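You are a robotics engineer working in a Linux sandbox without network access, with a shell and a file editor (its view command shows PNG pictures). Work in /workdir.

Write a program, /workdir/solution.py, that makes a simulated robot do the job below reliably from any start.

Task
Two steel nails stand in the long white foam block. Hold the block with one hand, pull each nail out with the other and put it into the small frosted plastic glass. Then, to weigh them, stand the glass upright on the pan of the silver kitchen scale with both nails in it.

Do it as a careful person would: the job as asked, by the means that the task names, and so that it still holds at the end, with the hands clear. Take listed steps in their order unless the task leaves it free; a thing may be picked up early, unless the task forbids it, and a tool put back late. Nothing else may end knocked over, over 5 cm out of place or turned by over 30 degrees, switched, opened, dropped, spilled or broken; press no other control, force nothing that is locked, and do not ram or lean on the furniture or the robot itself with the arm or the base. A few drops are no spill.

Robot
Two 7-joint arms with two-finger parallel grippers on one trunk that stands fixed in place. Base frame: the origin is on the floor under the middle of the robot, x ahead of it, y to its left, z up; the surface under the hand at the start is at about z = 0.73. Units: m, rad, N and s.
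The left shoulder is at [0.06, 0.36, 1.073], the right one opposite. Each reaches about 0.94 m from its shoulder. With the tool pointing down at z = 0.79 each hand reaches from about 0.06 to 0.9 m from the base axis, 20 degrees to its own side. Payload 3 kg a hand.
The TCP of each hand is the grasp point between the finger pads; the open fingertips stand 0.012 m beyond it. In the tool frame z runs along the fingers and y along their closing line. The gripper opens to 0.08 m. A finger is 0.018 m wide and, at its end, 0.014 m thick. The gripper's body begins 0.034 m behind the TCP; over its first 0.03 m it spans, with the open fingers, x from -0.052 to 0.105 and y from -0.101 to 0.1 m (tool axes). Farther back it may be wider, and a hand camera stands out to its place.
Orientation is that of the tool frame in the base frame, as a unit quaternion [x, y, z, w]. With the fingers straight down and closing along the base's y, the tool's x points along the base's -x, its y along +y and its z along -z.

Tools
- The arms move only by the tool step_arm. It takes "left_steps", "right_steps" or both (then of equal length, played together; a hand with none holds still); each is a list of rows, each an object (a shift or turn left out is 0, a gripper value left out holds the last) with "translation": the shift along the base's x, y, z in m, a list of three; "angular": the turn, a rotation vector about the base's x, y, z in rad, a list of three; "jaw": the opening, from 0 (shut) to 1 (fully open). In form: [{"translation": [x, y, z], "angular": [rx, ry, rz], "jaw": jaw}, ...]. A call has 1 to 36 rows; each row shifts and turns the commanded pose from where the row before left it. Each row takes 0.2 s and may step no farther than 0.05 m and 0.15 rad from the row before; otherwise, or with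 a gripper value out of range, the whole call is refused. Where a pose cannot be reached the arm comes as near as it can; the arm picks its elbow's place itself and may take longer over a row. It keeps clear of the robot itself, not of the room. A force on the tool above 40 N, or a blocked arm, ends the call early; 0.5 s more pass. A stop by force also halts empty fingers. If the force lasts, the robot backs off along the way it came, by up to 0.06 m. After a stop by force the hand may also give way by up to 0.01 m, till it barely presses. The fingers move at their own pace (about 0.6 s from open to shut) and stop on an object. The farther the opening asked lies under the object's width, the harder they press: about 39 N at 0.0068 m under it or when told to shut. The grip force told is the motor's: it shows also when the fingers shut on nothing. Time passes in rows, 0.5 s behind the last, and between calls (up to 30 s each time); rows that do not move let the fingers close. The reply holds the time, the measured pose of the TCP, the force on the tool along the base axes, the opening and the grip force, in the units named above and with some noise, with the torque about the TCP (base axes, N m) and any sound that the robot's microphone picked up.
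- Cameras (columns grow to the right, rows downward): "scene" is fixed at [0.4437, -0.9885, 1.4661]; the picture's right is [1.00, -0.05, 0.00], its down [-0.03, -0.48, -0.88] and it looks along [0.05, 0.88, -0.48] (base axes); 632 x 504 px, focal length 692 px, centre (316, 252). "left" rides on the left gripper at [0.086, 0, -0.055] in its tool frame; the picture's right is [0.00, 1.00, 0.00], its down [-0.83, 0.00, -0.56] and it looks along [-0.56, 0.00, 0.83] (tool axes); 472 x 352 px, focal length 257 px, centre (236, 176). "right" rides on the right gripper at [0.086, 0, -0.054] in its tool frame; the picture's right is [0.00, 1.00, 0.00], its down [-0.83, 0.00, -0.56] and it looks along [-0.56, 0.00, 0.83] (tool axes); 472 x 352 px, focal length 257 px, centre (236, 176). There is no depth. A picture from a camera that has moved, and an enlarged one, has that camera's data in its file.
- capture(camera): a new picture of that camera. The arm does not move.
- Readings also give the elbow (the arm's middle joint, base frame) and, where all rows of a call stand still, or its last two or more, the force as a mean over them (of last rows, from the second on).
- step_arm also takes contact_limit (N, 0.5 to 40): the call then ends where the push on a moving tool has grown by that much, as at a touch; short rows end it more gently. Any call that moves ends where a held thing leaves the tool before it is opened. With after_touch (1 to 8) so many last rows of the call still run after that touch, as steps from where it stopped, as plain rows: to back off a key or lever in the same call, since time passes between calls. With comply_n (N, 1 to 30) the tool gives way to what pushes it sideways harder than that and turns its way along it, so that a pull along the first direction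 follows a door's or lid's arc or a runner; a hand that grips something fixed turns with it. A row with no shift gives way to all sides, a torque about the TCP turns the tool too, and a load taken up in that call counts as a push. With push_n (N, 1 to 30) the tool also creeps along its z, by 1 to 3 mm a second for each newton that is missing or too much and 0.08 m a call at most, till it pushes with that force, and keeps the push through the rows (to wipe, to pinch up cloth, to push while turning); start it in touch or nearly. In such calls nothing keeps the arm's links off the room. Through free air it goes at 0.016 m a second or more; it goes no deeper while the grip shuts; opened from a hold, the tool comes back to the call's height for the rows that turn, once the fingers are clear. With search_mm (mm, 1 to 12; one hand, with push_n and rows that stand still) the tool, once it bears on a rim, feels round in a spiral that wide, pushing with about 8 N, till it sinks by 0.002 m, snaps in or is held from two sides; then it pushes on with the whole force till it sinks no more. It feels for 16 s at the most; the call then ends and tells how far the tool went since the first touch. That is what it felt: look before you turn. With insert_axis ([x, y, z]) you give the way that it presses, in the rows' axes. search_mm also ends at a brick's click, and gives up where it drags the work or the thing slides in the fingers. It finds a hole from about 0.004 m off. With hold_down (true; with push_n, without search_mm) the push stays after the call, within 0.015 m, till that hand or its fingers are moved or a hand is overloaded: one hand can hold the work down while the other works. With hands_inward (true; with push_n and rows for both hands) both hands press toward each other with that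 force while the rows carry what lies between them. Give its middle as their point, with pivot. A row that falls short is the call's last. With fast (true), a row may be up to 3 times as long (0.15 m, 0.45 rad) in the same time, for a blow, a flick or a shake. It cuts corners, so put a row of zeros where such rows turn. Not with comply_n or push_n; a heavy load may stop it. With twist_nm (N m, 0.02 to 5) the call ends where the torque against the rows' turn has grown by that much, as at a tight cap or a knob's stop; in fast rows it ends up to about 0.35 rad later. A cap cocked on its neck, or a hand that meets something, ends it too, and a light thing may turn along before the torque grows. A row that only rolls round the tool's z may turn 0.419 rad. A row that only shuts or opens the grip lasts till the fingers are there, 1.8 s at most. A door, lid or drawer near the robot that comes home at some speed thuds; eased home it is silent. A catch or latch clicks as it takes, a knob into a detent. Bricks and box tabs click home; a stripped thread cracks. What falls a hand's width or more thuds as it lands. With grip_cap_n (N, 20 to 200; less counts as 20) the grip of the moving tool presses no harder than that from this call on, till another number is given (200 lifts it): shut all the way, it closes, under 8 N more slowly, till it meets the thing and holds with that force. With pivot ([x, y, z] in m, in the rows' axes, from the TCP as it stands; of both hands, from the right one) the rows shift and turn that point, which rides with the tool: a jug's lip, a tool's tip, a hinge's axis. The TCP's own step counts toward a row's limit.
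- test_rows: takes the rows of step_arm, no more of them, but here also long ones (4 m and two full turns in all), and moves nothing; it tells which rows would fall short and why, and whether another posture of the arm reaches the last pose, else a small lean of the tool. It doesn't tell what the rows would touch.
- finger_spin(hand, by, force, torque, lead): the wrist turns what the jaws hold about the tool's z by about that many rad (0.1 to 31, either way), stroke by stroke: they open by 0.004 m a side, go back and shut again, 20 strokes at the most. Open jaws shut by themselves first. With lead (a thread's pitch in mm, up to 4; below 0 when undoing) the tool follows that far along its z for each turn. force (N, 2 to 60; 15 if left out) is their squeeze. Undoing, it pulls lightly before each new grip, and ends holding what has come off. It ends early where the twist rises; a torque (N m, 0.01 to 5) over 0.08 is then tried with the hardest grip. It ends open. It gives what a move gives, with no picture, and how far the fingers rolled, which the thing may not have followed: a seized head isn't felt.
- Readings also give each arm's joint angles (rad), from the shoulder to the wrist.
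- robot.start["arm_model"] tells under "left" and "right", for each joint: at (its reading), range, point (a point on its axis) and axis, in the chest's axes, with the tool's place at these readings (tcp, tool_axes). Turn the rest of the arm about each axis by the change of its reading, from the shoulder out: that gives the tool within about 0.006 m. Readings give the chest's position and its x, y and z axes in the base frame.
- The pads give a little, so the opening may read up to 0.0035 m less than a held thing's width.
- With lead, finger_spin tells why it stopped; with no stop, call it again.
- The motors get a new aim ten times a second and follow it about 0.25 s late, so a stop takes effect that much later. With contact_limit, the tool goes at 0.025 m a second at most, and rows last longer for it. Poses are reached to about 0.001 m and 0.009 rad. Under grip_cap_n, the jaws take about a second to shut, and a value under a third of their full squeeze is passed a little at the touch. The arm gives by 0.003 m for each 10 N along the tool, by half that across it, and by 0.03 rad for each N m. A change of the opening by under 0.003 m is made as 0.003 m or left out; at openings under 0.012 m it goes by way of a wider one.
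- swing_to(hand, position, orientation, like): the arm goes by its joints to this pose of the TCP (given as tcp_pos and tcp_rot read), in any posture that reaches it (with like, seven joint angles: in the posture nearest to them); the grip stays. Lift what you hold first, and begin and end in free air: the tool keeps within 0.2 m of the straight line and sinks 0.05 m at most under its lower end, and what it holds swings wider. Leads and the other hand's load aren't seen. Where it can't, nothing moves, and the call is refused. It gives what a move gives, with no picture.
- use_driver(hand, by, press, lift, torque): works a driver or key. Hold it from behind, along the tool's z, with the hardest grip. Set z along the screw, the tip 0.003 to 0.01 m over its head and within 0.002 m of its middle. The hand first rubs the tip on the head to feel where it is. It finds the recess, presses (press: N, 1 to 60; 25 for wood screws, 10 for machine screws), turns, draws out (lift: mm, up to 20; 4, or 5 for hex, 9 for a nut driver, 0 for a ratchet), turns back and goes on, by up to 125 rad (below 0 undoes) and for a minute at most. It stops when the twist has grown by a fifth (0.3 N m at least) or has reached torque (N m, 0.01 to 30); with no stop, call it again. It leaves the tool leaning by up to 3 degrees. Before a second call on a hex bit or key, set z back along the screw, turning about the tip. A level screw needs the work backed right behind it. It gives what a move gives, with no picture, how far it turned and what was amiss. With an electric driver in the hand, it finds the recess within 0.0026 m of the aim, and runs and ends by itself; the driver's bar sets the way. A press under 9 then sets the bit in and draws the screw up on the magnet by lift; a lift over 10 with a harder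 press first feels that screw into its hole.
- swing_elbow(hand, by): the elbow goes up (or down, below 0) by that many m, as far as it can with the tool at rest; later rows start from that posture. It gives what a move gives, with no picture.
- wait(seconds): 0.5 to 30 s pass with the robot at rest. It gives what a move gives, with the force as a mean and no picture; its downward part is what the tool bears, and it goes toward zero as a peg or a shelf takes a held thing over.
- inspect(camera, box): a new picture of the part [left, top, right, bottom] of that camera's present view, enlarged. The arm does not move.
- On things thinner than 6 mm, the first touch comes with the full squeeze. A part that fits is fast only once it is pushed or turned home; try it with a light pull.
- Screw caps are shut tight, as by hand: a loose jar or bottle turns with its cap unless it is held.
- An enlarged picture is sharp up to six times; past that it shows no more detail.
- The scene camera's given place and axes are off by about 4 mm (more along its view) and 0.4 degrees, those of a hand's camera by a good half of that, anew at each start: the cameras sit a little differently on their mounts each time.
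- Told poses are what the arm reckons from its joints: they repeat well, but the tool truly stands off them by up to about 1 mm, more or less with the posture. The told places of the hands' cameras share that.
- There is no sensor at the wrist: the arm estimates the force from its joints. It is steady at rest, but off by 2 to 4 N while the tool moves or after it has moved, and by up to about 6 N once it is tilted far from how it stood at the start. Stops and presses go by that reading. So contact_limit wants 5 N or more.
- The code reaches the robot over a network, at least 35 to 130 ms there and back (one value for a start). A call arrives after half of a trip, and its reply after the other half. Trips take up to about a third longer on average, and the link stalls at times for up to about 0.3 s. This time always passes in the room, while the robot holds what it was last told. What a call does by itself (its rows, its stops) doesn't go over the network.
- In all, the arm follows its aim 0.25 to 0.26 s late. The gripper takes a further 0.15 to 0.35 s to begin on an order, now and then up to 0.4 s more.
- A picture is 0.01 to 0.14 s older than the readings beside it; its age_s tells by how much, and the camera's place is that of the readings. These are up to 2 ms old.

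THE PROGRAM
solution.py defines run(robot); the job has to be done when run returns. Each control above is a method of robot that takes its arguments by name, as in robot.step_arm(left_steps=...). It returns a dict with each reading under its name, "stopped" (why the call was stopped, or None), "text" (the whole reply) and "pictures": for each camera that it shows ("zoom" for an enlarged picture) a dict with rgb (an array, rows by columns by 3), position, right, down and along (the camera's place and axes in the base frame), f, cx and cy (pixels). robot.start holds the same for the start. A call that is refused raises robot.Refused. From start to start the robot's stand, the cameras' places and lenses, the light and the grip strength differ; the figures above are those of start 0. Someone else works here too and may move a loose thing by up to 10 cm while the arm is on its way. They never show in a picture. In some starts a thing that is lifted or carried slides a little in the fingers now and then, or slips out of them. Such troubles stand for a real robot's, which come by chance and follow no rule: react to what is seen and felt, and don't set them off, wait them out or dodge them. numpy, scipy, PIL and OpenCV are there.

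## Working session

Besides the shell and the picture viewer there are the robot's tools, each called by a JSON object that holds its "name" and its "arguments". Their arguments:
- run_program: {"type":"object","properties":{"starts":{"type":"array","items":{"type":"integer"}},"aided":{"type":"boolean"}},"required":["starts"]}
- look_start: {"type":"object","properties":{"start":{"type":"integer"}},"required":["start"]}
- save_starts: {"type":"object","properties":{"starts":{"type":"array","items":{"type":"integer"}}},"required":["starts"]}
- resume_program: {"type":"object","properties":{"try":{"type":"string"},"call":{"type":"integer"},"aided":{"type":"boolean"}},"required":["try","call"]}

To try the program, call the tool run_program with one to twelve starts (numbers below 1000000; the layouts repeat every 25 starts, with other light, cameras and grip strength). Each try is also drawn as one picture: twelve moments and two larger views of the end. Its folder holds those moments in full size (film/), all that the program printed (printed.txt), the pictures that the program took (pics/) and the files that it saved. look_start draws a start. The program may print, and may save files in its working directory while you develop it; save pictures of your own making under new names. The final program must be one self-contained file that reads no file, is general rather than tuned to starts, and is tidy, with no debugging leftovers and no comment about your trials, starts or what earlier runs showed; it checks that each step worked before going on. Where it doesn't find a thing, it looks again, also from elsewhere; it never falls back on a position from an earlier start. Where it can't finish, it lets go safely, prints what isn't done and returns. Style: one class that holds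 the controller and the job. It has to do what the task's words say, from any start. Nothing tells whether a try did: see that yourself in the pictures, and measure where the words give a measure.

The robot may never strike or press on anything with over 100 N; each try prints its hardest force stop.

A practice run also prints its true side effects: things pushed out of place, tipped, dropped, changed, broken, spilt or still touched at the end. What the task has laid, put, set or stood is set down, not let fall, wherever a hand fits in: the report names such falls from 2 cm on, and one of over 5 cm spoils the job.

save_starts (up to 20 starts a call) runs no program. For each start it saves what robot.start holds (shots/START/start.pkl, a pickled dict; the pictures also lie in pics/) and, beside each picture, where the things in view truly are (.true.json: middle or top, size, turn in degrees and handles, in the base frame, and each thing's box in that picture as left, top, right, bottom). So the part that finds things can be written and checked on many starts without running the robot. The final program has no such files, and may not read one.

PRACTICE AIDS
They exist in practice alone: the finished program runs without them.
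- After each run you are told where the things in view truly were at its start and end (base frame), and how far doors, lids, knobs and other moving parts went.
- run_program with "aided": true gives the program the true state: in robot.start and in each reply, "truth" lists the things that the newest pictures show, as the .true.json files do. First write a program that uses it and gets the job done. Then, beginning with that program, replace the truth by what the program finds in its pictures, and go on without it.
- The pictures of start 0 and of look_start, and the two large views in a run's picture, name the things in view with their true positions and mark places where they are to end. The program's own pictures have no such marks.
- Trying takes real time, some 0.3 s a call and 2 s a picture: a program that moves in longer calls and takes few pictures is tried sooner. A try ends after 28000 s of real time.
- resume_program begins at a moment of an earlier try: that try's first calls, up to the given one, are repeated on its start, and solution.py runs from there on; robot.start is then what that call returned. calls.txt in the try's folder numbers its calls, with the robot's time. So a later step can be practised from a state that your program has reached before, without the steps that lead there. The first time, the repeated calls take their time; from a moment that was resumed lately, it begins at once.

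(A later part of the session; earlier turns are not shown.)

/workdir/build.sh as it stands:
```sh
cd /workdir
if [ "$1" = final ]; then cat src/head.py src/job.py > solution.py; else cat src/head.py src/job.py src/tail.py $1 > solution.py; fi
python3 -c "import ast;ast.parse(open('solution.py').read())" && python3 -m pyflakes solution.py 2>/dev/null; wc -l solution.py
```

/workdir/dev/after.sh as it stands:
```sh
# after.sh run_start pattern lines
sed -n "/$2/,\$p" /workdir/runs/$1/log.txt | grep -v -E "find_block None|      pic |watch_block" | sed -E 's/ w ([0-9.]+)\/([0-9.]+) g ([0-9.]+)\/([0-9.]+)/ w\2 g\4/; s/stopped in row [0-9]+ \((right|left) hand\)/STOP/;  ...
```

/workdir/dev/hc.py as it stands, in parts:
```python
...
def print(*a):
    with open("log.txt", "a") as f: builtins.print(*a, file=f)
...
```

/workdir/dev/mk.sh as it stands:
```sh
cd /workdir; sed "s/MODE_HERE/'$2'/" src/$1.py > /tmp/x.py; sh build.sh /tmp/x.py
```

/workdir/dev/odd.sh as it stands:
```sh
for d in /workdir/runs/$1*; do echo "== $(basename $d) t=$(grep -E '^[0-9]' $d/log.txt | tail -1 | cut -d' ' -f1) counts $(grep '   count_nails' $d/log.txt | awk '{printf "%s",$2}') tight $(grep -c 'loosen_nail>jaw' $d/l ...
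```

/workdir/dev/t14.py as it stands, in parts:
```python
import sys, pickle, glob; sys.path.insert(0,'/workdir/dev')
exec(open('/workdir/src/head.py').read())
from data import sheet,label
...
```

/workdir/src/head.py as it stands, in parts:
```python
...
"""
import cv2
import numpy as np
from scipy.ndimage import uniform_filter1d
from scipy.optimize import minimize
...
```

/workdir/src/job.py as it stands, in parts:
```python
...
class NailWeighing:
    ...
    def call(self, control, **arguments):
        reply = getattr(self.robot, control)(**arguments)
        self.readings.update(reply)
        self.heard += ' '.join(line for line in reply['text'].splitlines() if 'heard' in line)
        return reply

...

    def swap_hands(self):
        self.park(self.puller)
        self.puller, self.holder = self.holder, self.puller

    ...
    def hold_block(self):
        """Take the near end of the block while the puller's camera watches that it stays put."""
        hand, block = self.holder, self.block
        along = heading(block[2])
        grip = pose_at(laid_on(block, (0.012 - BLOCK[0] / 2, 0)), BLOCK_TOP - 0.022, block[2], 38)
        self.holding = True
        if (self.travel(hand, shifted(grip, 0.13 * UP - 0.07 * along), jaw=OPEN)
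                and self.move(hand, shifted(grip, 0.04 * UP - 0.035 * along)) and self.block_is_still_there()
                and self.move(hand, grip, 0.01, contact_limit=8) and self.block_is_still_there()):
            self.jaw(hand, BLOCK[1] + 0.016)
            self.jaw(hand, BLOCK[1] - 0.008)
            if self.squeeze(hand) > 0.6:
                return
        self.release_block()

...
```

```bash
cd /workdir && sh dev/odd.sh 026 130
```

```text
== 026_start0 t=187.6 counts 122 tight 0 carry [0.41  0.021 0.813] gaps 0.0391 0.0337 
      1    FALSE move right [  0.794   0.156   0.859 214.987 -40.   ] 0.015
      1    FALSE move right [ 0.679  0.029  1.014 60.325 10.   ]
      1    FALSE reaches right [  0.778  -0.001   1.029 100.325  10.   ]
      1    FALSE reaches right [  0.85    0.017   1.029 100.774  10.   ]
      1    FALSE reaches right [ 0.73   0.04   0.986 80.325 10.   ]
      1    FALSE reaches right [ 0.751  0.046  1.014 60.774 10.   ]
      1    FALSE reaches right [ 0.755 -0.017  1.072 70.774 10.   ]
      1    FALSE reaches right [ 0.8    0.056  0.986 80.675 10.   ]
      1    FALSE reaches right [ 0.802  0.057  0.986 80.774 10.   ]
      1    TRUE MOVE polystyrene foam block [0.751, 0.102, 0.78] [0.82, 0.17, 0.78] -180.0
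      1    TRUE MOVE polystyrene foam block [0.82, 0.17, 0.776] [0.749, 0.15, 0.779] -180.0
      1 16.5 l jaw [0.627 0.101 0.802] 1/38 w 0.0323/0.0799 g 24.4/0.0 F [-1.7, 1.4, 6.6] stopped in row 3 (left hand): the held thing lef
== 026_start1 t=167.2 counts 122 tight 0 carry [ 0.411 -0.03   0.814] gaps 0.034 0.0328 
      1    FALSE reaches right [ 0.828 -0.066  0.986 79.613 10.   ]
      1    TRUE MOVE polystyrene foam block [0.751, 0.049, 0.779] [0.848, 0.049, 0.779] 180.0
      1    TRUE MOVE polystyrene foam block [0.849, 0.046, 0.777] [0.753, 0.05, 0.779] 179.0
      1 18.6 l jaw [0.626 0.049 0.802] -0/38 w 0.0327/0.08 g 25.1/0.1 F [0.8, 1.7, 4.4] stopped in row 2 (left hand): the held thing left 
      1 57.6 l draw_block_near>slide_block>jaw [0.723 0.049 0.801] -1/38 w 0.0366/0.08 g 5.6/0.1 F [-0.3, 2.5, 2.5] stopped in row 2 (left
== 026_start2 t=175.4 counts 122 tight 0 carry [0.409 0.066 0.812] gaps 0.0208 0.0137 
      1    FALSE reaches right [  0.71    0.189   1.066 194.05  -34.   ]
      1    FALSE reaches right [  0.777   0.094   1.029 100.267  10.   ]
      1    FALSE reaches right [ 0.679  0.124  1.014 60.267 10.   ]
      1    FALSE reaches right [ 0.73   0.135  0.986 80.267 10.   ]
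      1    TRUE MOVE polystyrene foam block [0.751, 0.151, 0.78] [0.751, 0.249, 0.78] -180.0
      1    TRUE MOVE polystyrene foam block [0.751, 0.249, 0.777] [0.752, 0.151, 0.778] -180.0
```

```bash
cd /workdir && sh dev/after.sh 026_start0 INJECT 200 | grep -v -E "find_glass \[|move_to_height>move " | head -64 | cut -c1-110
```

```text
INJECT block [0.0686 0.0686 0. ]
34.8 r travel>move [ 0.728 -0.015 0.986] 80/10 w0.0799 g0.1 F [-0.9, 0.0, -0.3] 
 find_block [0.8208, 0.1708, 0.7739]
 find_standing_nails [[0.7716, 0.1709], [0.8646, 0.1711]]
39.0 r travel>move [0.745 0.153 1.066] 190/-34 w0.0799 g0.1 F [0.9, -0.4, -0.8] 
 find_block [0.8193, 0.173, 0.5378]
 FALSE reaches right [ 0.802 0.057 0.986 80.774 10. ]
 FALSE reaches right [ 0.751 0.046 1.014 60.774 10. ]
 FALSE reaches right [ 0.85 0.017 1.029 100.774 10. ]
 FALSE reaches right [ 0.755 -0.017 1.072 70.774 10. ]
45.1 r travel>move [ 0.608 -0.139 1.046] 10/-5 w0.0799 g0.1 F [0.4, -0.2, -0.4] 
47.1 r travel>move [ 0.5 -0.34 1.031] 0/0 w0.0799 g0.1 F [0.8, -0.4, 0.8] 
48.9 l travel>move [0.607 0.139 1.047] -10/-5 w0.0799 g0.0 F [-1.4, 0.2, 0.7] 
 find_block [0.8186, 0.1698, 0.6751]
50.9 l travel>move [0.5 0.341 1.03 ] 0/0 w0.0799 g0.1 F [-0.4, -0.3, 1.7] 
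 FALSE reaches right [ 0.8 0.056 0.986 80.675 10. ]
53.9 r travel>move [0.749 0.046 1.015] 60/10 w0.0799 g0.0 F [0.2, -1.6, 1.7] 
 find_block [0.8206, 0.1698, 0.3095]
 find_standing_nails [[0.7712, 0.1705], [0.8641, 0.1705]]
56.5 l travel>move [0.627 0.169 0.931] 0/38 w0.0799 g0.1 F [-1.9, 2.5, 4.6] 
57.7 l hold_block>move [0.661 0.169 0.841] -0/38 w0.0799 g0.0 F [-0.2, 2.0, 2.7] 
 find_block [0.8206, 0.17, 0.3635]
60.7 l hold_block>move [0.697 0.17 0.8 ] 0/38 w0.0799 g0.2 F [1.4, 2.5, 2.5] 
 find_block [0.8206, 0.17, 0.3419]
62.6 l hold_block>jaw [0.697 0.17 0.8 ] 0/38 w0.0799 g0.1 F [1.0, 2.8, 2.5] 
64.4 l hold_block>jaw [0.697 0.17 0.8 ] 0/38 w0.0799 g0.1 F [1.1, 2.6, 2.9] 
66.1 l slide_block>jaw [0.697 0.17 0.8 ] 0/38 w0.0799 g0.1 F [1.0, 2.8, 2.6] 
 TRUE MOVE polystyrene foam block [0.82, 0.17, 0.776] [0.749, 0.15, 0.779] -180.0
69.7 l slide_block>move [0.626 0.15 0.803] 0/38 w0.0799 g0.1 F [0.8, 0.1, 3.2] 
71.6 l release_block>jaw [0.626 0.15 0.803] 0/38 w0.0799 g0.0 F [0.7, 0.1, 3.5] 
72.6 l release_block>move [0.576 0.149 0.863] 0/38 w0.0799 g0.1 F [2.4, 1.5, 3.9] 
73.9 l release_block>move [0.575 0.3 0.903] 0/38 w0.0799 g0.1 F [2.2, 1.3, 3.8] 
76.6 l travel>move [0.5 0.34 1.029] -0/-0 w0.0799 g0.1 F [1.7, -1.6, 0.3] 
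77.8 r travel>move [0.73 0.038 0.986] 81/10 w0.0799 g0.0 F [0.3, -1.9, 1.2] 
 find_block [0.7498, 0.1528, 0.325]
 find_standing_nails [[0.7008, 0.1535], [0.7938, 0.1536]]
80.3 l travel>move [0.556 0.152 0.931] 0/38 w0.0799 g0.1 F [-0.7, -0.1, 3.3] 
81.5 l hold_block>move [0.59 0.152 0.841] 0/38 w0.0799 g0.0 F [1.6, 1.5, 4.5] 
 find_block [0.7497, 0.1528, 0.2567]
84.4 l hold_block>move [0.626 0.152 0.8 ] 0/38 w0.0799 g0.1 F [-0.7, 2.1, 3.4] 
 find_block [0.7493, 0.1533, 0.268]
86.4 l hold_block>jaw [0.626 0.152 0.8 ] 0/38 w0.0799 g0.0 F [-0.3, 1.7, 3.2] 
88.1 l hold_block>jaw [0.626 0.152 0.8 ] 0/38 w0.0799 g0.0 F [-0.2, 1.7, 3.5] 
92.3 r travel>move [0.75 0.003 0.95 ] 208/-0 w0.0799 g0.2 F [-1.3, 0.2, 0.4] 
 roomiest [0.701, 0.154, 0.859, 218.709, -10.0]
93.9 r travel>move [0.701 0.153 0.905] 219/-10 w0.036 g0.1 F [0.3, -0.8, 0.6] 
 find_standing_nails [[0.701, 0.1569]]
97.1 r pull_nail>move [0.701 0.157 0.859] 219/-10 w0.036 g0.1 F [0.5, -0.4, 0.0] 
99.1 r close_puller>jaw [0.701 0.157 0.859] 219/-10 w0.002 g38.7 F [1.1, -1.2, 0.1] 
 roomiest [0.748, -0.046, 0.811, 204.541, -17.0]
 gap_between 0.0391
103.6 r travel>move [ 0.748 -0.045 0.9 ] 205/-17 w0.0026 g39.1 F [-0.4, -0.9, 0.0] 
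105.1 r travel>move [ 0.749 -0.05 0.835] 205/-17 w0.0026 g38.9 F [0.6, -0.1, -0.3] 
106.4 r travel>move [ 0.748 -0.05 0.811] 205/-17 w0.0026 g38.8 F [0.6, -0.9, 0.8] 
108.2 r open_puller>jaw [ 0.748 -0.05 0.811] 205/-17 w0.0125 g0.0 F [0.9, -1.1, 0.4] 
111.4 r travel>move [ 0.714 -0.064 0.903] 204/-34 w0.0799 g0.2 F [0.2, -2.1, -2.1] 
 count_nails 1
 roomiest [0.794, 0.154, 0.859, 214.987, -40.0]
113.7 r travel>move [0.794 0.153 0.905] 215/-40 w0.0363 g0.1 F [-1.6, -0.8, -0.6] 
 find_standing_nails [[0.7944, 0.1556]]
116.0 r pull_nail>move [0.794 0.156 0.869] 215/-40 w0.0363 g0.0 F [-1.7, -2.1, -1.5] 
 FALSE move right [ 0.794 0.156 0.859 214.987 -40. ] 0.015
117.5 r open_puller>jaw [0.794 0.156 0.869] 215/-40 w0.0363 g0.1 F [-1.7, -2.1, -1.6] 
 FALSE reaches right [ 0.73 0.04 0.986 80.325 10. ]
```

```bash
cd /workdir && sed -n '/^113.7/,/^150/p' runs/026_start0/log.txt | cut -c1-250 | head -40; grep -n "113.7\|116.0\|117.5" runs/026_start0/calls.txt; python3 - <<'EOF'
import pickle,glob,numpy as np
np.set_printoptions(precision=2,suppress=True,linewidth=200)
for f in ['026_start0','026_start2','024_start1342','024_start464','024_start686','024_start797','024_start808','024_start919','024_start1120']:
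    R=pickle.load(open(f'/workdir/runs/{f}/rec.pkl','rb'))
    r=[r for r in R if r['tag'].endswith('pull_nail>look')][1]['read']
    print(f, r['right_tcp_pos'], r['right_joint angles'], r['right_elbow'], r['left_elbow'])
EOF
```

```text
113.7 r pull_nail>travel>move [0.794 0.153 0.905] 215/-40 w 0.0432/0.0363 g 4.5/0.1 F [-1.6, -0.8, -0.6]  
      pic 21 right fetch_nail>pull_nail>look
         find_standing_nails [[0.7944, 0.1556]]
116.0 r fetch_nail>pull_nail>move [0.794 0.156 0.869] 215/-40 w 0.0429/0.0363 g 2.6/0.0 F [-1.7, -2.1, -1.5]  
   FALSE move right [  0.794   0.156   0.859 214.987 -40.   ] 0.015
117.5 r pull_nail>open_puller>jaw [0.794 0.156 0.869] 215/-40 w 0.0429/0.0363 g 3.6/0.1 F [-1.7, -2.1, -1.6]  
118.5 r open_puller>move_to_height>move [0.794 0.156 0.9  ] 215/-40 w 0.0429/0.0363 g 3.7/0.1 F [-0.1, -0.7, -0.3]  
   FALSE reaches right [ 0.73   0.04   0.986 80.325 10.   ]
119.7 r travel>move_to_height>move [0.794 0.156 0.95 ] 215/-40 w 0.0429/0.0363 g 3.2/0.0 F [-1.0, -1.4, -1.2]  
122.5 r first_sight>travel>move [0.738 0.094 0.98 ] 141/-16 w 0.0429/0.0795 g 2.7/0.1 F [0.7, -0.1, -0.3]  
   FALSE move right [ 0.679  0.029  1.014 60.325 10.   ]
   FALSE reaches right [  0.778  -0.001   1.029 100.325  10.   ]
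125.5 r first_sight>travel>move [ 0.683 -0.035  1.073] 70/10 w 0.0429/0.0795 g 2.9/0.1 F [0.8, -1.0, 0.4]  
      pic 22 right watch_block>first_sight>look
         find_standing_nails [[0.7943, 0.1531]]
130.2 r step_aside>travel>move [0.751 0.004 0.949] 208/0 w 0.0429/0.0795 g 3.4/0.0 F [0.3, -1.5, 1.0]  
         roomiest [0.794, 0.153, 0.859, 214.943, -40.0]
132.1 r pull_nail>travel>move [0.794 0.153 0.904] 215/-40 w 0.0429/0.0363 g 3.2/0.0 F [-1.6, -0.4, -1.5]  
      pic 23 right fetch_nail>pull_nail>look
         find_standing_nails [[0.794, 0.1563]]
135.2 r fetch_nail>pull_nail>move [0.794 0.156 0.862] 215/-40 w 0.0429/0.0363 g 3.1/0.0 F [-0.7, -1.0, -1.1]  
137.2 r pull_nail>close_puller>jaw [0.794 0.156 0.862] 215/-40 w 0.0429/0.0023 g 2.6/38.6 F [0.0, -0.9, -1.2]  
138.4 r loosen_nail>move_to_height>move [0.795 0.156 0.867] 215/-40 w 0.0429/0.0026 g 3.6/38.9 F [-0.3, -1.5, -2.1]  ['heard: pop']
139.7 r pull_nail>move_to_height>move [0.794 0.155 0.9  ] 215/-40 w 0.0429/0.0026 g 3.2/39.7 F [-1.6, -1.0, -1.5]  
         roomiest [0.753, -0.047, 0.811, 204.316, -33.0]
         gap_between 0.0337
141.5 r come_down_on_glass>travel>move [ 0.753 -0.046  0.9  ] 204/-33 w 0.0429/0.0026 g 3.1/39.3 F [0.6, -0.2, 0.0]  
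      pic 24 right glass_is_still_there>first_sight>look
         find_glass [0.749, -0.048, 0.73]
143.0 r come_down_on_glass>travel>move [ 0.752 -0.046  0.836] 205/-33 w 0.0429/0.0026 g 3.2/38.9 F [0.1, -0.2, -1.2]  
      pic 25 right glass_is_still_there>first_sight>look
         find_glass [0.7505, -0.049, 0.73]
144.3 r come_down_on_glass>travel>move [ 0.754 -0.048  0.81 ] 204/-33 w 0.0429/0.0026 g 3.2/39.4 F [0.2, -0.1, -1.4]  
145.8 r put_nail_in_glass>open_puller>jaw [ 0.753 -0.048  0.81 ] 204/-33 w 0.0429/0.0125 g 2.9/0.2 F [-0.2, -0.3, -2.1]  
147.4 r open_puller>move_to_height>move [ 0.753 -0.049  0.9  ] 204/-33 w 0.0429/0.0125 g 3.0/0.0 F [-0.6, -1.1, -1.9]  
149.0 r count_nails_in_glass>travel>move [ 0.713 -0.065  0.903] 204/-34 w 0.0429/0.0799 g 3.3/0.1 F [-1.5, -0.7, -1.6]  
      pic 26 right glass_is_still_there>first_sight>look
         find_glass [0.75, -0.0475, 0.73]
      pic 27 right put_nail_in_glass>count_nails_in_glass>look
      pic 28 right put_nail_in_glass>count_nails_in_glass>magnify
92:92 113.7 s step_arm
94:94 116.0 s step_arm
95:95 117.5 s step_arm
026_start0 [0.7938, 0.1529, 0.9052] [0.389, 1.192, 0.393, 0.92, -0.606, 0.41, -2.862] [0.3461, -0.2091, 1.119] [0.2368, 0.1481, 1.2481]
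026_start2 [0.7944, 0.1496, 0.9051] [0.356, 1.236, 0.513, 0.833, -0.696, 0.572, -2.876] [0.348, -0.2099, 1.1089] [0.3269, 0.5022, 1.197]
024_start1342 [0.7952, 0.152, 0.9045] [0.243, 1.297, 0.714, 0.869, -0.682, 0.489, -3.248] [0.359, -0.2302, 1.098] [0.315, 0.3919, 1.2739]
024_start464 [0.7935, 0.1501, 0.9044] [0.33, 1.253, 0.583, 0.827, -0.773, 0.593, -2.857] [0.3501, -0.213, 1.106] [0.3139, 0.394, 1.275]
024_start686 [0.7946, 0.1494, 0.9052] [0.318, 1.265, 0.614, 0.817, -0.803, 0.609, -2.85] [0.3511, -0.214, 1.1042] [0.316, 0.3951, 1.2721]
024_start797 [0.7968, 0.1519, 0.9048] [0.323, 1.241, 0.538, 0.883, -0.808, 0.454, -2.793] [0.3518, -0.2181, 1.1079] [0.3151, 0.3848, 1.2759]
024_start808 [0.794, 0.1522, 0.9054] [0.349, 1.21, 0.469, 0.913, -0.726, 0.428, -2.81] [0.3501, -0.2149, 1.1161] [0.315, 0.397, 1.273]
024_start919 [0.7939, 0.1475, 0.9054] [0.323, 1.246, 0.583, 0.841, -0.792, 0.592, -2.833] [0.351, -0.2151, 1.1091] [0.3169, 0.3932, 1.272]
024_start1120 [0.7932, 0.1492, 0.9049] [0.354, 1.227, 0.504, 0.85, -0.672, 0.564, -2.882] [0.3479, -0.211, 1.1121] [0.3159, 0.394, 1.273]
```

```bash
cd /workdir && python3 - <<'EOF'
import pickle,glob,numpy as np
for f in ['026_start0','026_start1','024_start242']:
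    R=pickle.load(open(f'/workdir/runs/{f}/rec.pkl','rb')); last=None; print(f)
    for r in R:
        d=r['read']; e=np.round(d['left_elbow'],2).tolist()
        if e!=last: print('  ',d['clock'],r['tag'][-45:],np.round(d['left_tcp_pos'],2).tolist(),e,np.round(d['left_joint angles'],1).tolist())
        last=e
d=pickle.load(open('shots/0/start.pkl','rb'))
for j in d['arm_model']['left'].get('joints',[]) if isinstance(d['arm_model']['left'],dict) else []: print(j.get('range'))
print(str(d['arm_model']['left'])[:900])
EOF
```

```text
026_start0
   2.2 search_bench>first_sight>look [0.5, 0.34, 1.03] [0.06, 0.36, 1.4] [0.0, -0.3, 0.0, 2.5, 0.0, 0.9, 0.0]
   8.9 hold_block>block_is_still_there>look [0.59, 0.1, 0.84] [0.28, 0.35, 1.31] [-0.1, 0.5, 0.6, 2.2, -1.9, 0.5, 2.1]
   11.8 hold_block>block_is_still_there>look [0.63, 0.1, 0.8] [0.32, 0.35, 1.27] [-0.1, 0.7, 0.5, 2.0, -2.0, 0.5, 2.1]
   34.8 watch_block>first_sight>look [0.5, 0.34, 1.03] [0.05, 0.28, 1.39] [-0.7, -0.4, 0.7, 2.5, 0.3, 1.0, -0.2]
   48.9 search_bench>first_sight>look [0.61, 0.14, 1.05] [0.22, 0.37, 1.36] [-0.5, 0.3, 0.9, 1.9, -0.3, 1.2, 0.4]
   53.9 watch_block>first_sight>look [0.5, 0.34, 1.03] [0.05, 0.28, 1.39] [-0.7, -0.4, 0.7, 2.5, 0.3, 1.0, -0.2]
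   57.7 hold_block>block_is_still_there>look [0.66, 0.17, 0.84] [0.3, 0.39, 1.29] [-0.3, 0.6, 0.6, 2.0, -1.9, 0.4, 1.9]
   60.7 hold_block>block_is_still_there>look [0.7, 0.17, 0.8] [0.34, 0.39, 1.24] [-0.3, 0.8, 0.6, 1.9, -2.0, 0.4, 1.9]
   77.8 watch_block>first_sight>look [0.5, 0.34, 1.03] [0.05, 0.31, 1.39] [-0.5, -0.3, 0.5, 2.5, 0.2, 0.9, -0.1]
   81.5 hold_block>block_is_still_there>look [0.59, 0.15, 0.84] [0.2, 0.15, 1.28] [-1.9, -0.7, 2.2, 2.4, -0.4, -0.4, 1.0]
   84.4 hold_block>block_is_still_there>look [0.63, 0.15, 0.8] [0.24, 0.15, 1.25] [-2.1, -0.8, 2.4, 2.3, -0.4, -0.4, 1.1]
   159.4 watch_scale>first_sight>look [0.41, 0.28, 1.04] [0.0, 0.59, 1.29] [-2.1, 1.0, 2.2, 2.7, -0.6, 1.1, -0.9]
026_start1
   3.0 search_bench>first_sight>look [0.5, 0.34, 1.03] [0.05, 0.36, 1.4] [0.1, -0.3, -0.0, 2.5, -0.0, 0.9, 0.1]
   6.3 watch_block>first_sight>look [0.5, 0.34, 1.03] [0.06, 0.36, 1.4] [0.1, -0.3, -0.0, 2.5, -0.0, 0.9, 0.1]
   10.1 hold_block>block_is_still_there>look [0.59, 0.05, 0.84] [0.28, 0.29, 1.31] [0.2, 0.5, 0.3, 2.1, -1.8, 0.4, 2.1]
   13.0 hold_block>block_is_still_there>look [0.63, 0.05, 0.8] [0.31, 0.29, 1.27] [0.2, 0.7, 0.3, 1.9, -1.8, 0.4, 2.1]
   37.4 watch_block>first_sight>look [0.5, 0.34, 1.03] [0.05, 0.3, 1.39] [-0.6, -0.3, 0.6, 2.5, 0.2, 0.9, -0.1]
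   49.9 hold_block>block_is_still_there>look [0.69, 0.05, 0.84] [0.33, 0.31, 1.26] [0.0, 0.7, 0.4, 1.8, -1.7, 0.5, 1.8]
   52.7 hold_block>block_is_still_there>look [0.72, 0.05, 0.8] [0.35, 0.31, 1.21] [0.1, 0.9, 0.4, 1.6, -1.7, 0.4, 1.7]
   71.6 watch_block>first_sight>look [0.5, 0.34, 1.03] [0.06, 0.34, 1.4] [-0.2, -0.3, 0.2, 2.5, 0.1, 0.9, -0.0]
   75.9 hold_block>block_is_still_there>look [0.59, 0.05, 0.84] [0.28, 0.31, 1.3] [0.1, 0.5, 0.4, 2.1, -1.8, 0.5, 2.0]
   79.6 hold_block>block_is_still_there>look [0.63, 0.05, 0.8] [0.32, 0.3, 1.27] [0.1, 0.7, 0.4, 1.9, -1.9, 0.5, 2.0]
   137.0 watch_scale>first_sight>look [0.41, 0.29, 1.04] [-0.05, 0.4, 1.38] [0.2, -0.6, -0.1, 2.7, 0.2, 1.0, -1.5]
   150.4 watch_scale>first_sight>look [0.41, 0.24, 1.04] [-0.04, 0.4, 1.38] [0.3, -0.6, -0.1, 2.7, 0.3, 0.9, -1.4]
024_start242
   2.1 search_bench>first_sight>look [0.5, 0.34, 1.03] [0.06, 0.36, 1.4] [-0.0, -0.3, 0.0, 2.5, 0.0, 0.9, 0.0]
   8.7 hold_block>block_is_still_there>look [0.59, 0.15, 0.84] [0.28, 0.39, 1.31] [-0.4, 0.5, 0.7, 2.2, -2.0, 0.5, 2.1]
   11.6 hold_block>block_is_still_there>look [0.62, 0.15, 0.8] [0.32, 0.41, 1.27] [-0.4, 0.7, 0.7, 2.1, -2.1, 0.5, 2.0]
   19.1 watch_block>first_sight>look [0.5, 0.34, 1.03] [0.09, 0.56, 1.33] [-1.8, 0.7, 2.0, 2.4, -0.7, 1.2, 0.6]
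   22.4 hold_block>block_is_still_there>look [0.59, 0.15, 0.84] [0.18, 0.12, 1.26] [-1.8, -0.8, 2.1, 2.4, -0.8, -0.4, 1.5]
   25.3 hold_block>block_is_still_there>look [0.62, 0.15, 0.8] [0.22, 0.12, 1.22] [-1.9, -0.9, 2.2, 2.2, -0.7, -0.4, 1.5]
   35.0 fetch_nail>pull_nail>look [0.62, 0.15, 0.8] [0.22, 0.12, 1.23] [-1.9, -0.9, 2.2, 2.2, -0.7, -0.4, 1.5]
   43.5 glass_is_still_there>first_sight>look [0.62, 0.15, 0.8] [0.23, 0.12, 1.23] [-2.0, -0.9, 2.2, 2.2, -0.7, -0.4, 1.5]
   66.2 glass_is_still_there>first_sight>look [0.62, 0.15, 0.8] [0.22, 0.12, 1.23] [-1.9, -0.9, 2.2, 2.2, -0.7, -0.4, 1.5]
   83.7 watch_scale>first_sight>look [0.41, 0.28, 1.04] [0.0, 0.58, 1.3] [-2.1, 0.9, 2.2, 2.7, -0.5, 1.0, -0.9]
   96.2 watch_scale>first_sight>look [0.4, 0.33, 1.04] [-0.03, 0.59, 1.29] [-2.2, 1.0, 2.2, 2.7, -0.6, 1.1, -1.0]
{'at': [0.11257, -0.2597, 0.14835, 2.38813, 0.04381, 1.01194, 0.233], 'range': [[-2.86234, 2.86234], [-1.72788, 1.72788], [-2.86234, 2.86234], [0.10472, 3.03687], [-2.86234, 2.86234], [-0.57596, 3.12414], [-3.64774, 2.07694]], 'point': [[0.06, 0.36, 0.0], [0.06, 0.36, 0.0], [-0.0206, 0.3691, 0.3054], [0.0564, 0.3481, 0.3264], [0.4147, 0.2596, 0.1922], [0.4147, 0.2596, 0.1922], [0.5003, 0.2394, 0.0852]], 'axis': [[0.0, 0.0, -1.0], [0.1123, 0.9937, 0.0], [0.2551, -0.0288, -0.9665], [0.253, 0.9667, 0.0379], [-0.8246, 0.1949, 0.5311], [0.2306, 0.9731, 0.0008], [0.0008, -0.001, 1.0]], 'slides': [False, False, False, False, False, False, False], 'tcp': [0.5002, 0.2395, -0.0148], 'tool_axes': [[-1.0, -0.0003, 0.0008], [-0.0003, 1.0, 0.001], [-0.0008, 0.001, -1.0]]}
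```

```bash
cd /workdir && python3 - <<'EOF'
j=open('src/job.py').read(); h=open('src/head.py').read()
def rep(s,a,b):
    assert s.count(a)==1,(s.count(a),a); return s.replace(a,b)
h=rep(h,'"""\nimport cv2\n','"""\nfrom contextlib import suppress\n\nimport cv2\n')
j=rep(j,'''    def swap_hands(self):''','''    def unwind(self, hand):
        """Bring the elbow back over the shoulder. It drifts with each way out and back, towards the other arm."""
        joints = np.array(self.readings[hand + '_joint angles'])
        if abs(joints[2]) > 0.3:
            with suppress(self.robot.Refused):
                self.call('swing_to', hand=hand, position=self.readings[hand + '_tcp_pos'],
                          orientation=self.readings[hand + '_tcp_rot'], like=(joints * (0, 0, 0, 1, 0, 1, 1)).tolist())

    def swap_hands(self):''')
j=rep(j,'''        self.holding = True
        if (self.travel''','''        self.unwind(hand)
        self.holding = True
        if (self.travel''')
open('src/job.py','w').write(j); open('src/head.py','w').write(h)
EOF
python3 - <<'EOF'
import pickle,glob,numpy as np
for f in sorted(glob.glob('/workdir/runs/02[14]*/rec.pkl')):
    R=pickle.load(open(f,'rb'))
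    a=[r for r in R if 'watch_block' in r['tag']][0]['read']; b=[r for r in R if 'pull_nail' in r['tag']][0]['read']
    print(f[18:-8],np.round(a['left_joint angles'],1).tolist(),np.round(b['left_joint angles'],1).tolist(),np.round(b['left_elbow'],2).tolist())
EOF
sh dev/mk.sh x4 'block -50 150 -140'
```

```text
start26 [0.1, -0.3, -0.0, 2.5, -0.0, 0.9, 0.1] [0.2, 0.7, 0.3, 2.0, -1.8, 0.4, 2.1] [0.31, 0.29, 1.27]
start27 [0.0, -0.3, 0.0, 2.5, 0.0, 0.9, 0.0] [-0.3, 0.7, 0.6, 2.1, -2.1, 0.5, 2.0] [0.32, 0.39, 1.27]
start28 [0.1, -0.3, -0.0, 2.5, -0.0, 0.9, 0.1] [-0.1, 0.7, 0.5, 2.0, -2.0, 0.5, 2.1] [0.32, 0.35, 1.27]
start1120 [0.0, -0.3, 0.0, 2.5, 0.0, 0.9, 0.0] [-0.3, 0.7, 0.6, 2.1, -2.1, 0.5, 2.1] [0.32, 0.39, 1.27]
start1231 [0.0, -0.3, 0.0, 2.5, 0.0, 0.9, 0.0] [-0.1, 0.7, 0.5, 2.0, -2.0, 0.5, 2.1] [0.32, 0.35, 1.27]
start131 [0.1, -0.3, -0.0, 2.5, -0.0, 0.9, 0.1] [-0.1, 0.7, 0.5, 2.0, -2.0, 0.5, 2.1] [0.32, 0.34, 1.27]
start1342 [0.1, -0.3, -0.0, 2.5, -0.0, 0.9, 0.1] [-0.3, 0.7, 0.6, 2.1, -2.1, 0.5, 2.0] [0.32, 0.39, 1.27]
start242 [-0.0, -0.3, 0.0, 2.5, 0.0, 0.9, 0.0] [-1.9, -0.9, 2.2, 2.2, -0.7, -0.4, 1.5] [0.22, 0.12, 1.23]
start353 [0.0, -0.3, 0.0, 2.5, 0.0, 0.9, 0.0] [-0.1, 0.7, 0.5, 2.0, -2.0, 0.5, 2.1] [0.32, 0.35, 1.27]
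start464 [0.0, -0.3, 0.0, 2.5, 0.0, 0.9, 0.0] [-0.3, 0.7, 0.7, 2.1, -2.1, 0.5, 2.0] [0.32, 0.39, 1.27]
start575 [0.0, -0.3, 0.0, 2.5, 0.0, 0.9, 0.0] [-0.1, 0.7, 0.5, 2.0, -2.0, 0.5, 2.1] [0.32, 0.35, 1.27]
start686 [0.0, -0.3, 0.0, 2.5, 0.0, 0.9, 0.0] [-0.3, 0.7, 0.7, 2.1, -2.1, 0.5, 2.0] [0.32, 0.39, 1.27]
start797 [0.0, -0.3, 0.0, 2.5, 0.0, 0.9, 0.0] [-0.3, 0.7, 0.6, 2.1, -2.1, 0.5, 2.1] [0.32, 0.38, 1.28]
start808 [0.0, -0.3, 0.0, 2.5, 0.0, 0.9, 0.0] [-0.3, 0.7, 0.7, 2.1, -2.1, 0.5, 2.0] [0.32, 0.4, 1.27]
start919 [0.1, -0.3, -0.0, 2.5, -0.0, 0.9, 0.1] [-0.3, 0.7, 0.7, 2.1, -2.1, 0.5, 2.1] [0.32, 0.39, 1.27]
1237 solution.py
```

{"name": "run_program", "arguments": {"starts": [3,4,5], "aided": true}}

```text
start 3: the program ran to its end; ended at 142 s after 110 calls; force stops 0; side effects: none; picture: runs/027_start3/film.png
truly, at the start (base frame, m): polystyrene foam block middle [0.75, 0.1, 0.776], turned -180.0 degrees; frosted plastic glass middle [0.75, -0.05, 0.763], turned 90.0 degrees; kitchen scale pan top [0.412, 0.02, 0.748], turned 90.0 degrees; plastic bowl middle [0.62, -0.18, 0.761], turned 90.0 degrees; wooden cube middle [0.52, -0.312, 0.75], turned 98.0 degrees; wooden cube middle [0.705, -0.325, 0.75], turned 60.0 degrees; wooden cube middle [0.645, -0.395, 0.75], turned 102.0 degrees; wooden cube middle [0.615, -0.455, 0.75], turned 117.0 degrees; plastic bowl middle [0.506, 0.374, 0.761], turned 90.0 degrees; teaspoon middle [0.39, 0.19, 0.737], turned 170.0 degrees; wooden cube middle [0.51, -0.502, 0.75], turned 68.0 degrees; funnel middle [0.35, -0.2, 0.792], turned 110.0 degrees; wooden cube middle [0.715, -0.51, 0.75], turned 131.0 degrees; kitchen scale tare button middle [0.516, 0.075, 0.749], slid to -0.0 (shut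 0.0, open 0.002); sorting tray middle [0.37, -0.41, 0.745], turned 93.0 degrees; crumpled tissue middle [0.357, 0.495, 0.747], its own corners [[0.382, 0.55, 0.752], [0.391, 0.556, 0.759], [0.292, 0.525, 0.739], [0.296, 0.526, 0.734]], 28% lying open
truly, at the end (base frame, m): polystyrene foam block middle [0.667, 0.154, 0.776], turned 179.0 degrees; frosted plastic glass middle [0.411, 0.019, 0.781], turned 90.0 degrees; kitchen scale pan top [0.412, 0.02, 0.748], turned 90.0 degrees; steel nail middle [0.4, 0.017, 0.786], turned 162.0 degrees; steel nail middle [0.424, 0.023, 0.786], turned 175.0 degrees; kitchen scale middle [0.43, 0.02, 0.739], turned 90.0 degrees; plastic bowl middle [0.506, 0.374, 0.761], turned 90.0 degrees; teaspoon middle [0.39, 0.19, 0.737], turned 170.0 degrees; kitchen scale tare button middle [0.516, 0.075, 0.749], slid to -0.0 (shut 0.0, open 0.002); funnel middle [0.35, -0.2, 0.792], turned 110.0 degrees; crumpled tissue middle [0.357, 0.495, 0.747], its own corners [[0.382, 0.55, 0.752], [0.391, 0.556, 0.759], [0.292, 0.525, 0.739], [0.296, 0.526, 0.734]], 28% lying open; deep plastic plate middle [0.338, 0.485, 0.746], turned 90.0 degrees; plastic bowl middle [0.62, -0.18, 0.761], turned 90.0 degrees; wooden cube middle [0.52, -0.312, 0.75], turned 98.0 degrees
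truly, parts that move: kitchen scale tare button slides from 0 (shut) to 2 (open) mm: -0 at the start, -0 to -0 on the way, -0 at the end
Done: the glass stands on the scale with both nails in it.

start 4: the program ran to its end; ended at 167 s after 130 calls; force stops 0; side effects: none; picture: runs/027_start4/film.png
truly, at the start (base frame, m): polystyrene foam block middle [0.75, 0.05, 0.776], turned -180.0 degrees; frosted plastic glass middle [0.75, -0.1, 0.763], turned 90.0 degrees; kitchen scale pan top [0.412, -0.03, 0.748], turned 90.0 degrees; steel nail middle [0.701, 0.053, 0.835], turned -180.0 degrees; plastic bowl middle [0.506, 0.324, 0.761], turned 90.0 degrees; steel nail middle [0.795, 0.052, 0.835], turned -180.0 degrees; kitchen scale tare button middle [0.516, 0.025, 0.749], slid to -0.0 (shut 0.0, open 0.002); plastic bowl middle [0.62, -0.23, 0.761], turned 90.0 degrees; teaspoon middle [0.39, 0.14, 0.737], turned 170.0 degrees; wooden cube middle [0.52, -0.362, 0.75], turned 98.0 degrees; funnel middle [0.35, -0.25, 0.792], turned 110.0 degrees; kitchen scale middle [0.43, -0.03, 0.739], turned 90.0 degrees; wooden cube middle [0.705, -0.375, 0.75], turned 60.0 degrees; wooden cube middle [0.645, -0.445, 0.75], turned 102.0 degrees; crumpled tissue middle [0.357, 0.445, 0.747], its own corners [[0.382, 0.5, 0.752], [0.391, 0.506, 0.759], [0.292, 0.475, 0.739], [0.296, 0.476, 0.734]], 28% lying open; plastic spoon middle [0.933, 0.346, 0.785], turned 31.0 degrees
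truly, at the end (base frame, m): polystyrene foam block middle [0.75, 0.051, 0.776], turned -180.0 degrees; frosted plastic glass middle [0.409, -0.031, 0.781], turned 90.0 degrees; kitchen scale pan top [0.412, -0.03, 0.748], turned 90.0 degrees; steel nail middle [0.395, -0.032, 0.787], turned 165.0 degrees; steel nail middle [0.42, -0.028, 0.785], turned 177.0 degrees; kitchen scale middle [0.43, -0.03, 0.739], turned 90.0 degrees; plastic bowl middle [0.506, 0.324, 0.761], turned 90.0 degrees; teaspoon middle [0.39, 0.14, 0.737], turned 170.0 degrees; kitchen scale tare button middle [0.516, 0.025, 0.749], slid to -0.0 (shut 0.0, open 0.002); funnel middle [0.35, -0.25, 0.792], turned 110.0 degrees; crumpled tissue middle [0.357, 0.445, 0.747], its own corners [[0.382, 0.5, 0.752], [0.391, 0.506, 0.759], [0.292, 0.475, 0.739], [0.296, 0.476, 0.734]], 28% lying open; deep plastic plate middle [0.338, 0.435, 0.746], turned 90.0 degrees; plastic bowl middle [0.62, -0.23, 0.761], turned 90.0 degrees; wooden cube middle [0.52, -0.362, 0.75], turned 98.0 degrees
truly, parts that move: kitchen scale tare button slides from 0 (shut) to 2 (open) mm: -0 at the start, -0 to -0 on the way, -0 at the end
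Done: the glass stands on the scale with both nails in it.

start 5: the program ran to its end; ended at 158 s after 114 calls; force stops 0; side effects: none; picture: runs/027_start5/film.png
truly, at the start (base frame, m): polystyrene foam block middle [0.75, 0.15, 0.776], turned -180.0 degrees; frosted plastic glass middle [0.75, 0.0, 0.763], turned 90.0 degrees; kitchen scale pan top [0.412, 0.07, 0.748], turned 90.0 degrees; plastic bowl middle [0.62, -0.13, 0.761], turned 90.0 degrees; plastic bowl middle [0.506, 0.424, 0.761], turned 90.0 degrees; steel nail middle [0.701, 0.153, 0.835], turned -180.0 degrees; wooden cube middle [0.705, -0.275, 0.75], turned 60.0 degrees; wooden cube middle [0.52, -0.262, 0.75], turned 98.0 degrees; wooden cube middle [0.645, -0.345, 0.75], turned 102.0 degrees; steel nail middle [0.795, 0.152, 0.835], turned -180.0 degrees; kitchen scale tare button middle [0.516, 0.125, 0.749], slid to -0.0 (shut 0.0, open 0.002); wooden cube middle [0.615, -0.405, 0.75], turned 117.0 degrees; teaspoon middle [0.39, 0.24, 0.737], turned 170.0 degrees; funnel middle [0.35, -0.15, 0.792], turned 110.0 degrees; crumpled tissue middle [0.357, 0.545, 0.747], its own corners [[0.381, 0.6, 0.752], [0.391, 0.606, 0.759], [0.292, 0.575, 0.739], [0.296, 0.576, 0.734]], 28% lying open; kitchen scale middle [0.43, 0.07, 0.739], turned 90.0 degrees
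truly, at the end (base frame, m): polystyrene foam block middle [0.678, 0.09, 0.776], turned 180.0 degrees; frosted plastic glass middle [0.413, 0.073, 0.781], turned 91.0 degrees; kitchen scale pan top [0.412, 0.07, 0.748], turned 90.0 degrees; steel nail middle [0.401, 0.078, 0.786], turned 151.0 degrees; steel nail middle [0.424, 0.08, 0.786], turned -165.0 degrees; kitchen scale middle [0.43, 0.07, 0.739], turned 90.0 degrees; plastic bowl middle [0.506, 0.424, 0.761], turned 90.0 degrees; kitchen scale tare button middle [0.516, 0.125, 0.749], slid to -0.0 (shut 0.0, open 0.002); teaspoon middle [0.39, 0.24, 0.737], turned 170.0 degrees; funnel middle [0.35, -0.15, 0.792], turned 110.0 degrees; crumpled tissue middle [0.357, 0.545, 0.747], its own corners [[0.381, 0.6, 0.752], [0.391, 0.606, 0.759], [0.292, 0.575, 0.739], [0.296, 0.576, 0.734]], 28% lying open; deep plastic plate middle [0.338, 0.535, 0.746], turned 90.0 degrees; plastic bowl middle [0.62, -0.13, 0.761], turned 90.0 degrees; wooden cube middle [0.52, -0.262, 0.75], turned 98.0 degrees
truly, parts that move: kitchen scale tare button slides from 0 (shut) to 2 (open) mm: -0 at the start, -0 to -0 on the way, -0 at the end
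Done: the glass stands on the scale with both nails in it.
```

```bash
cd /workdir && sh dev/odd.sh 027 130; grep -h unwind runs/027*/log.txt | cut -c1-100
```

```text
== 027_start3 t=142.1 counts 122 tight 0 carry [0.411 0.018 0.813] gaps 0.1234 0.1216 0.1242 
      2    FALSE glass_is_still_there
      1    TRUE MOVE polystyrene foam block [0.751, 0.103, 0.779] [0.667, 0.151, 0.778] -180.0
== 027_start4 t=166.7 counts 122 tight 0 carry [ 0.411 -0.03   0.812] gaps 0.0356 0.0395 
      1    FALSE move right [  0.411  -0.03    0.797 175.643  -0.128] 0.003
      1    TRUE MOVE polystyrene foam block [0.751, 0.051, 0.779] [0.813, -0.023, 0.779] -180.0
      1    TRUE MOVE polystyrene foam block [0.815, -0.024, 0.777] [0.749, 0.049, 0.779] -180.0
      1 20.4 l jaw [0.627 0.05  0.8  ] 0/38 w 0.0374/0.08 g 6.5/0.1 F [1.6, 0.6, 3.4] stopped in row 4 (left hand): the held thing left th
== 027_start5 t=158.3 counts 122 tight 0 carry [0.412 0.07  0.889] gaps 0.1089 0.0912 
      1    FALSE move right [ 0.412  0.07   0.797 82.782  0.076] 0.003
      1    TRUE MOVE polystyrene foam block [0.751, 0.151, 0.78] [0.677, 0.088, 0.779] -180.0
      1 17.7 l jaw [0.626 0.151 0.801] -0/38 w 0.0352/0.08 g 9.9/0.0 F [2.1, -0.5, 0.3] stopped in row 3 (left hand): the held thing left 
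43.0 l fetch_nail>hold_block>unwind [0.5   0.339 1.031] 0/0 w 0.0798/0.08 g 0.1/0.0 F [0.3, -0.8, 1.
49.4 l slide_block>hold_block>unwind [0.5   0.34  1.031] 0/-0 w 0.08/0.08 g 0.0/0.1 F [0.3, 0.9, 0.7
41.6 l fetch_nail>hold_block>unwind [0.5   0.34  1.032] 0/0 w 0.0796/0.08 g 0.0/0.1 F [1.5, -0.2, 0.
```

```bash
cd /workdir && grep -B4 "FALSE glass_is" runs/027_start3/log.txt | cut -c1-130; grep "find_block \[" runs/027_start3/log.txt | tail -22 | awk '{printf "%s%s%s ",$2,$3,$4}'; sh dev/mk.sh x4 'glass 0 60 130'
```

```text
         gap_between 0.1234
71.3 r come_down_on_glass>travel>move [ 0.747 -0.054  0.9  ] 204/-7 w 0.043/0.0025 g 2.6/21.0 F [-0.2, 0.0, -0.4]  
      pic 9 right glass_is_still_there>first_sight>look
         find_glass [0.751, -0.044, 0.73]
   FALSE glass_is_still_there
--
78.6 r open_puller>move_to_height>move [ 0.749 -0.046  0.9  ] 204/-7 w 0.043/0.0125 g 2.2/0.0 F [0.9, 0.0, 0.2]  
80.2 r count_nails_in_glass>travel>move [ 0.715 -0.06   0.902] 205/-34 w 0.043/0.0798 g 2.4/0.0 F [0.0, 0.3, 1.0]  
      pic 12 right glass_is_still_there>first_sight>look
         find_glass [0.748, -0.0495, 0.73]
   FALSE glass_is_still_there
[0.7508,0.0972,-0.3225] [0.7519,0.1019,-0.2873] [0.7511,0.1009,0.0324] [0.7518,0.105,-0.0689] [0.6703,0.1529,-0.6788] [0.6693,0.1517,-0.5912] [0.6669,0.152,-0.4528] [0.6669,0.1544,-0.4567] 1237 solution.py
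```

{"name": "run_program", "arguments": {"starts": [6,7,8], "aided": true}}

```text
start 6: the program ran to its end; ended at 135 s after 113 calls; force stops 0; side effects: none; picture: runs/028_start6/film.png
truly, at the start (base frame, m): polystyrene foam block middle [0.75, 0.1, 0.776], turned -180.0 degrees; frosted plastic glass middle [0.75, -0.05, 0.763], turned 90.0 degrees; kitchen scale pan top [0.412, 0.02, 0.748], turned 90.0 degrees; steel nail middle [0.701, 0.103, 0.835], turned -180.0 degrees; plastic bowl middle [0.62, -0.18, 0.761], turned 90.0 degrees; steel nail middle [0.795, 0.102, 0.835], turned -180.0 degrees; plastic bowl middle [0.506, 0.374, 0.761], turned 90.0 degrees; wooden cube middle [0.52, -0.312, 0.75], turned 98.0 degrees; kitchen scale tare button middle [0.516, 0.075, 0.749], slid to -0.0 (shut 0.0, open 0.002); funnel middle [0.35, -0.2, 0.792], turned 110.0 degrees; wooden cube middle [0.705, -0.325, 0.75], turned 60.0 degrees; wooden cube middle [0.645, -0.395, 0.75], turned 102.0 degrees; kitchen scale middle [0.43, 0.02, 0.739], turned 90.0 degrees; teaspoon middle [0.39, 0.19, 0.737], turned 170.0 degrees; wooden cube middle [0.615, -0.455, 0.75], turned 117.0 degrees; plastic spoon middle [0.932, 0.396, 0.785], turned 31.0 degrees
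truly, at the end (base frame, m): polystyrene foam block middle [0.752, 0.104, 0.776], turned -180.0 degrees; frosted plastic glass middle [0.409, 0.019, 0.781], turned 86.0 degrees; kitchen scale pan top [0.412, 0.02, 0.748], turned 90.0 degrees; steel nail middle [0.396, 0.014, 0.786], turned 164.0 degrees; steel nail middle [0.419, 0.026, 0.786], turned 177.0 degrees; kitchen scale middle [0.43, 0.02, 0.739], turned 90.0 degrees; plastic bowl middle [0.506, 0.374, 0.761], turned 90.0 degrees; teaspoon middle [0.39, 0.19, 0.737], turned 170.0 degrees; kitchen scale tare button middle [0.516, 0.075, 0.749], slid to -0.0 (shut 0.0, open 0.002); funnel middle [0.35, -0.2, 0.792], turned 110.0 degrees; crumpled tissue middle [0.357, 0.495, 0.747], its own corners [[0.381, 0.55, 0.752], [0.391, 0.556, 0.759], [0.292, 0.525, 0.739], [0.296, 0.526, 0.734]], 28% lying open; deep plastic plate middle [0.338, 0.485, 0.746], turned 90.0 degrees; plastic bowl middle [0.62, -0.18, 0.761], turned 90.0 degrees; wooden cube middle [0.52, -0.312, 0.75], turned 98.0 degrees
truly, parts that move: kitchen scale tare button slides from 0 (shut) to 2 (open) mm: -0 at the start, -0 to -0 on the way, -0 at the end
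Done: the glass stands on the scale with both nails in it.

start 7: the program ran to its end; ended at 140 s after 111 calls; force stops 0; side effects: none; picture: runs/028_start7/film.png
truly, at the start (base frame, m): polystyrene foam block middle [0.75, 0.05, 0.776], turned -180.0 degrees; frosted plastic glass middle [0.75, -0.1, 0.763], turned 90.0 degrees; kitchen scale pan top [0.412, -0.03, 0.748], turned 90.0 degrees; plastic bowl middle [0.62, -0.23, 0.761], turned 90.0 degrees; wooden cube middle [0.52, -0.362, 0.75], turned 98.0 degrees; funnel middle [0.35, -0.25, 0.792], turned 110.0 degrees; plastic bowl middle [0.506, 0.324, 0.761], turned 90.0 degrees; kitchen scale middle [0.43, -0.03, 0.739], turned 90.0 degrees; steel nail middle [0.701, 0.053, 0.835], turned -180.0 degrees; kitchen scale tare button middle [0.516, 0.025, 0.749], slid to -0.0 (shut 0.0, open 0.002); teaspoon middle [0.39, 0.14, 0.737], turned 170.0 degrees; wooden cube middle [0.705, -0.375, 0.75], turned 60.0 degrees; wooden cube middle [0.645, -0.445, 0.75], turned 102.0 degrees; sorting tray middle [0.37, -0.46, 0.745], turned 93.0 degrees; steel nail middle [0.795, 0.052, 0.835], turned -180.0 degrees; wooden cube middle [0.615, -0.505, 0.75], turned 117.0 degrees
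truly, at the end (base frame, m): polystyrene foam block middle [0.849, 0.046, 0.776], turned -180.0 degrees; frosted plastic glass middle [0.413, -0.034, 0.781], turned 89.0 degrees; kitchen scale pan top [0.412, -0.03, 0.748], turned 90.0 degrees; steel nail middle [0.399, -0.038, 0.786], turned 167.0 degrees; steel nail middle [0.427, -0.029, 0.787], turned -170.0 degrees; kitchen scale middle [0.43, -0.03, 0.739], turned 90.0 degrees; plastic bowl middle [0.506, 0.324, 0.761], turned 90.0 degrees; teaspoon middle [0.39, 0.14, 0.737], turned 170.0 degrees; kitchen scale tare button middle [0.516, 0.025, 0.749], slid to -0.0 (shut 0.0, open 0.002); funnel middle [0.35, -0.25, 0.792], turned 110.0 degrees; crumpled tissue middle [0.357, 0.445, 0.747], its own corners [[0.382, 0.5, 0.752], [0.391, 0.506, 0.759], [0.292, 0.475, 0.739], [0.296, 0.476, 0.734]], 28% lying open; deep plastic plate middle [0.338, 0.435, 0.746], turned 90.0 degrees; plastic bowl middle [0.62, -0.23, 0.761], turned 90.0 degrees; wooden cube middle [0.52, -0.362, 0.75], turned 98.0 degrees
truly, parts that move: kitchen scale tare button slides from 0 (shut) to 2 (open) mm: -0 at the start, -0 to -0 on the way, -0 at the end; measuring tape hook slides from 0 (shut) to 45 (open) mm: -0 at the start, -0 to -0 on the way, -0 at the end
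Done: the glass stands on the scale with both nails in it.

start 8: the program ran to its end; ended at 193 s after 141 calls; force stops 0; side effects: none; picture: runs/028_start8/film.png
truly, at the start (base frame, m): polystyrene foam block middle [0.75, 0.15, 0.776], turned -180.0 degrees; frosted plastic glass middle [0.75, 0.0, 0.763], turned 90.0 degrees; kitchen scale pan top [0.412, 0.07, 0.748], turned 90.0 degrees; plastic bowl middle [0.62, -0.13, 0.761], turned 90.0 degrees; wooden cube middle [0.52, -0.262, 0.75], turned 98.0 degrees; steel nail middle [0.701, 0.153, 0.835], turned -180.0 degrees; wooden cube middle [0.705, -0.275, 0.75], turned 60.0 degrees; wooden cube middle [0.645, -0.345, 0.75], turned 102.0 degrees; wooden cube middle [0.615, -0.405, 0.75], turned 117.0 degrees; steel nail middle [0.795, 0.152, 0.835], turned -180.0 degrees; plastic bowl middle [0.506, 0.424, 0.761], turned 90.0 degrees; kitchen scale tare button middle [0.516, 0.125, 0.749], slid to -0.0 (shut 0.0, open 0.002); funnel middle [0.35, -0.15, 0.792], turned 110.0 degrees; wooden cube middle [0.51, -0.452, 0.75], turned 68.0 degrees; wooden cube middle [0.715, -0.46, 0.75], turned 131.0 degrees; teaspoon middle [0.39, 0.24, 0.737], turned 170.0 degrees
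truly, at the end (base frame, m): polystyrene foam block middle [0.751, 0.149, 0.776], turned 180.0 degrees; frosted plastic glass middle [0.409, 0.073, 0.781], turned 90.0 degrees; kitchen scale pan top [0.412, 0.07, 0.748], turned 90.0 degrees; steel nail middle [0.395, 0.067, 0.787], turned -171.0 degrees; steel nail middle [0.416, 0.079, 0.785], turned -168.0 degrees; kitchen scale middle [0.43, 0.07, 0.739], turned 90.0 degrees; plastic bowl middle [0.506, 0.424, 0.761], turned 90.0 degrees; kitchen scale tare button middle [0.516, 0.125, 0.749], slid to -0.0 (shut 0.0, open 0.002); teaspoon middle [0.39, 0.24, 0.737], turned 170.0 degrees; funnel middle [0.35, -0.15, 0.792], turned 110.0 degrees; crumpled tissue middle [0.357, 0.545, 0.747], its own corners [[0.381, 0.6, 0.752], [0.391, 0.606, 0.759], [0.292, 0.575, 0.739], [0.296, 0.576, 0.734]], 28% lying open; deep plastic plate middle [0.338, 0.535, 0.746], turned 90.0 degrees; plastic bowl middle [0.62, -0.13, 0.761], turned 90.0 degrees; wooden cube middle [0.52, -0.262, 0.75], turned 98.0 degrees
truly, parts that move: kitchen scale tare button slides from 0 (shut) to 2 (open) mm: -0 at the start, -0 to -0 on the way, -0 at the end
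Done: the glass stands on the scale with both nails in it.
```

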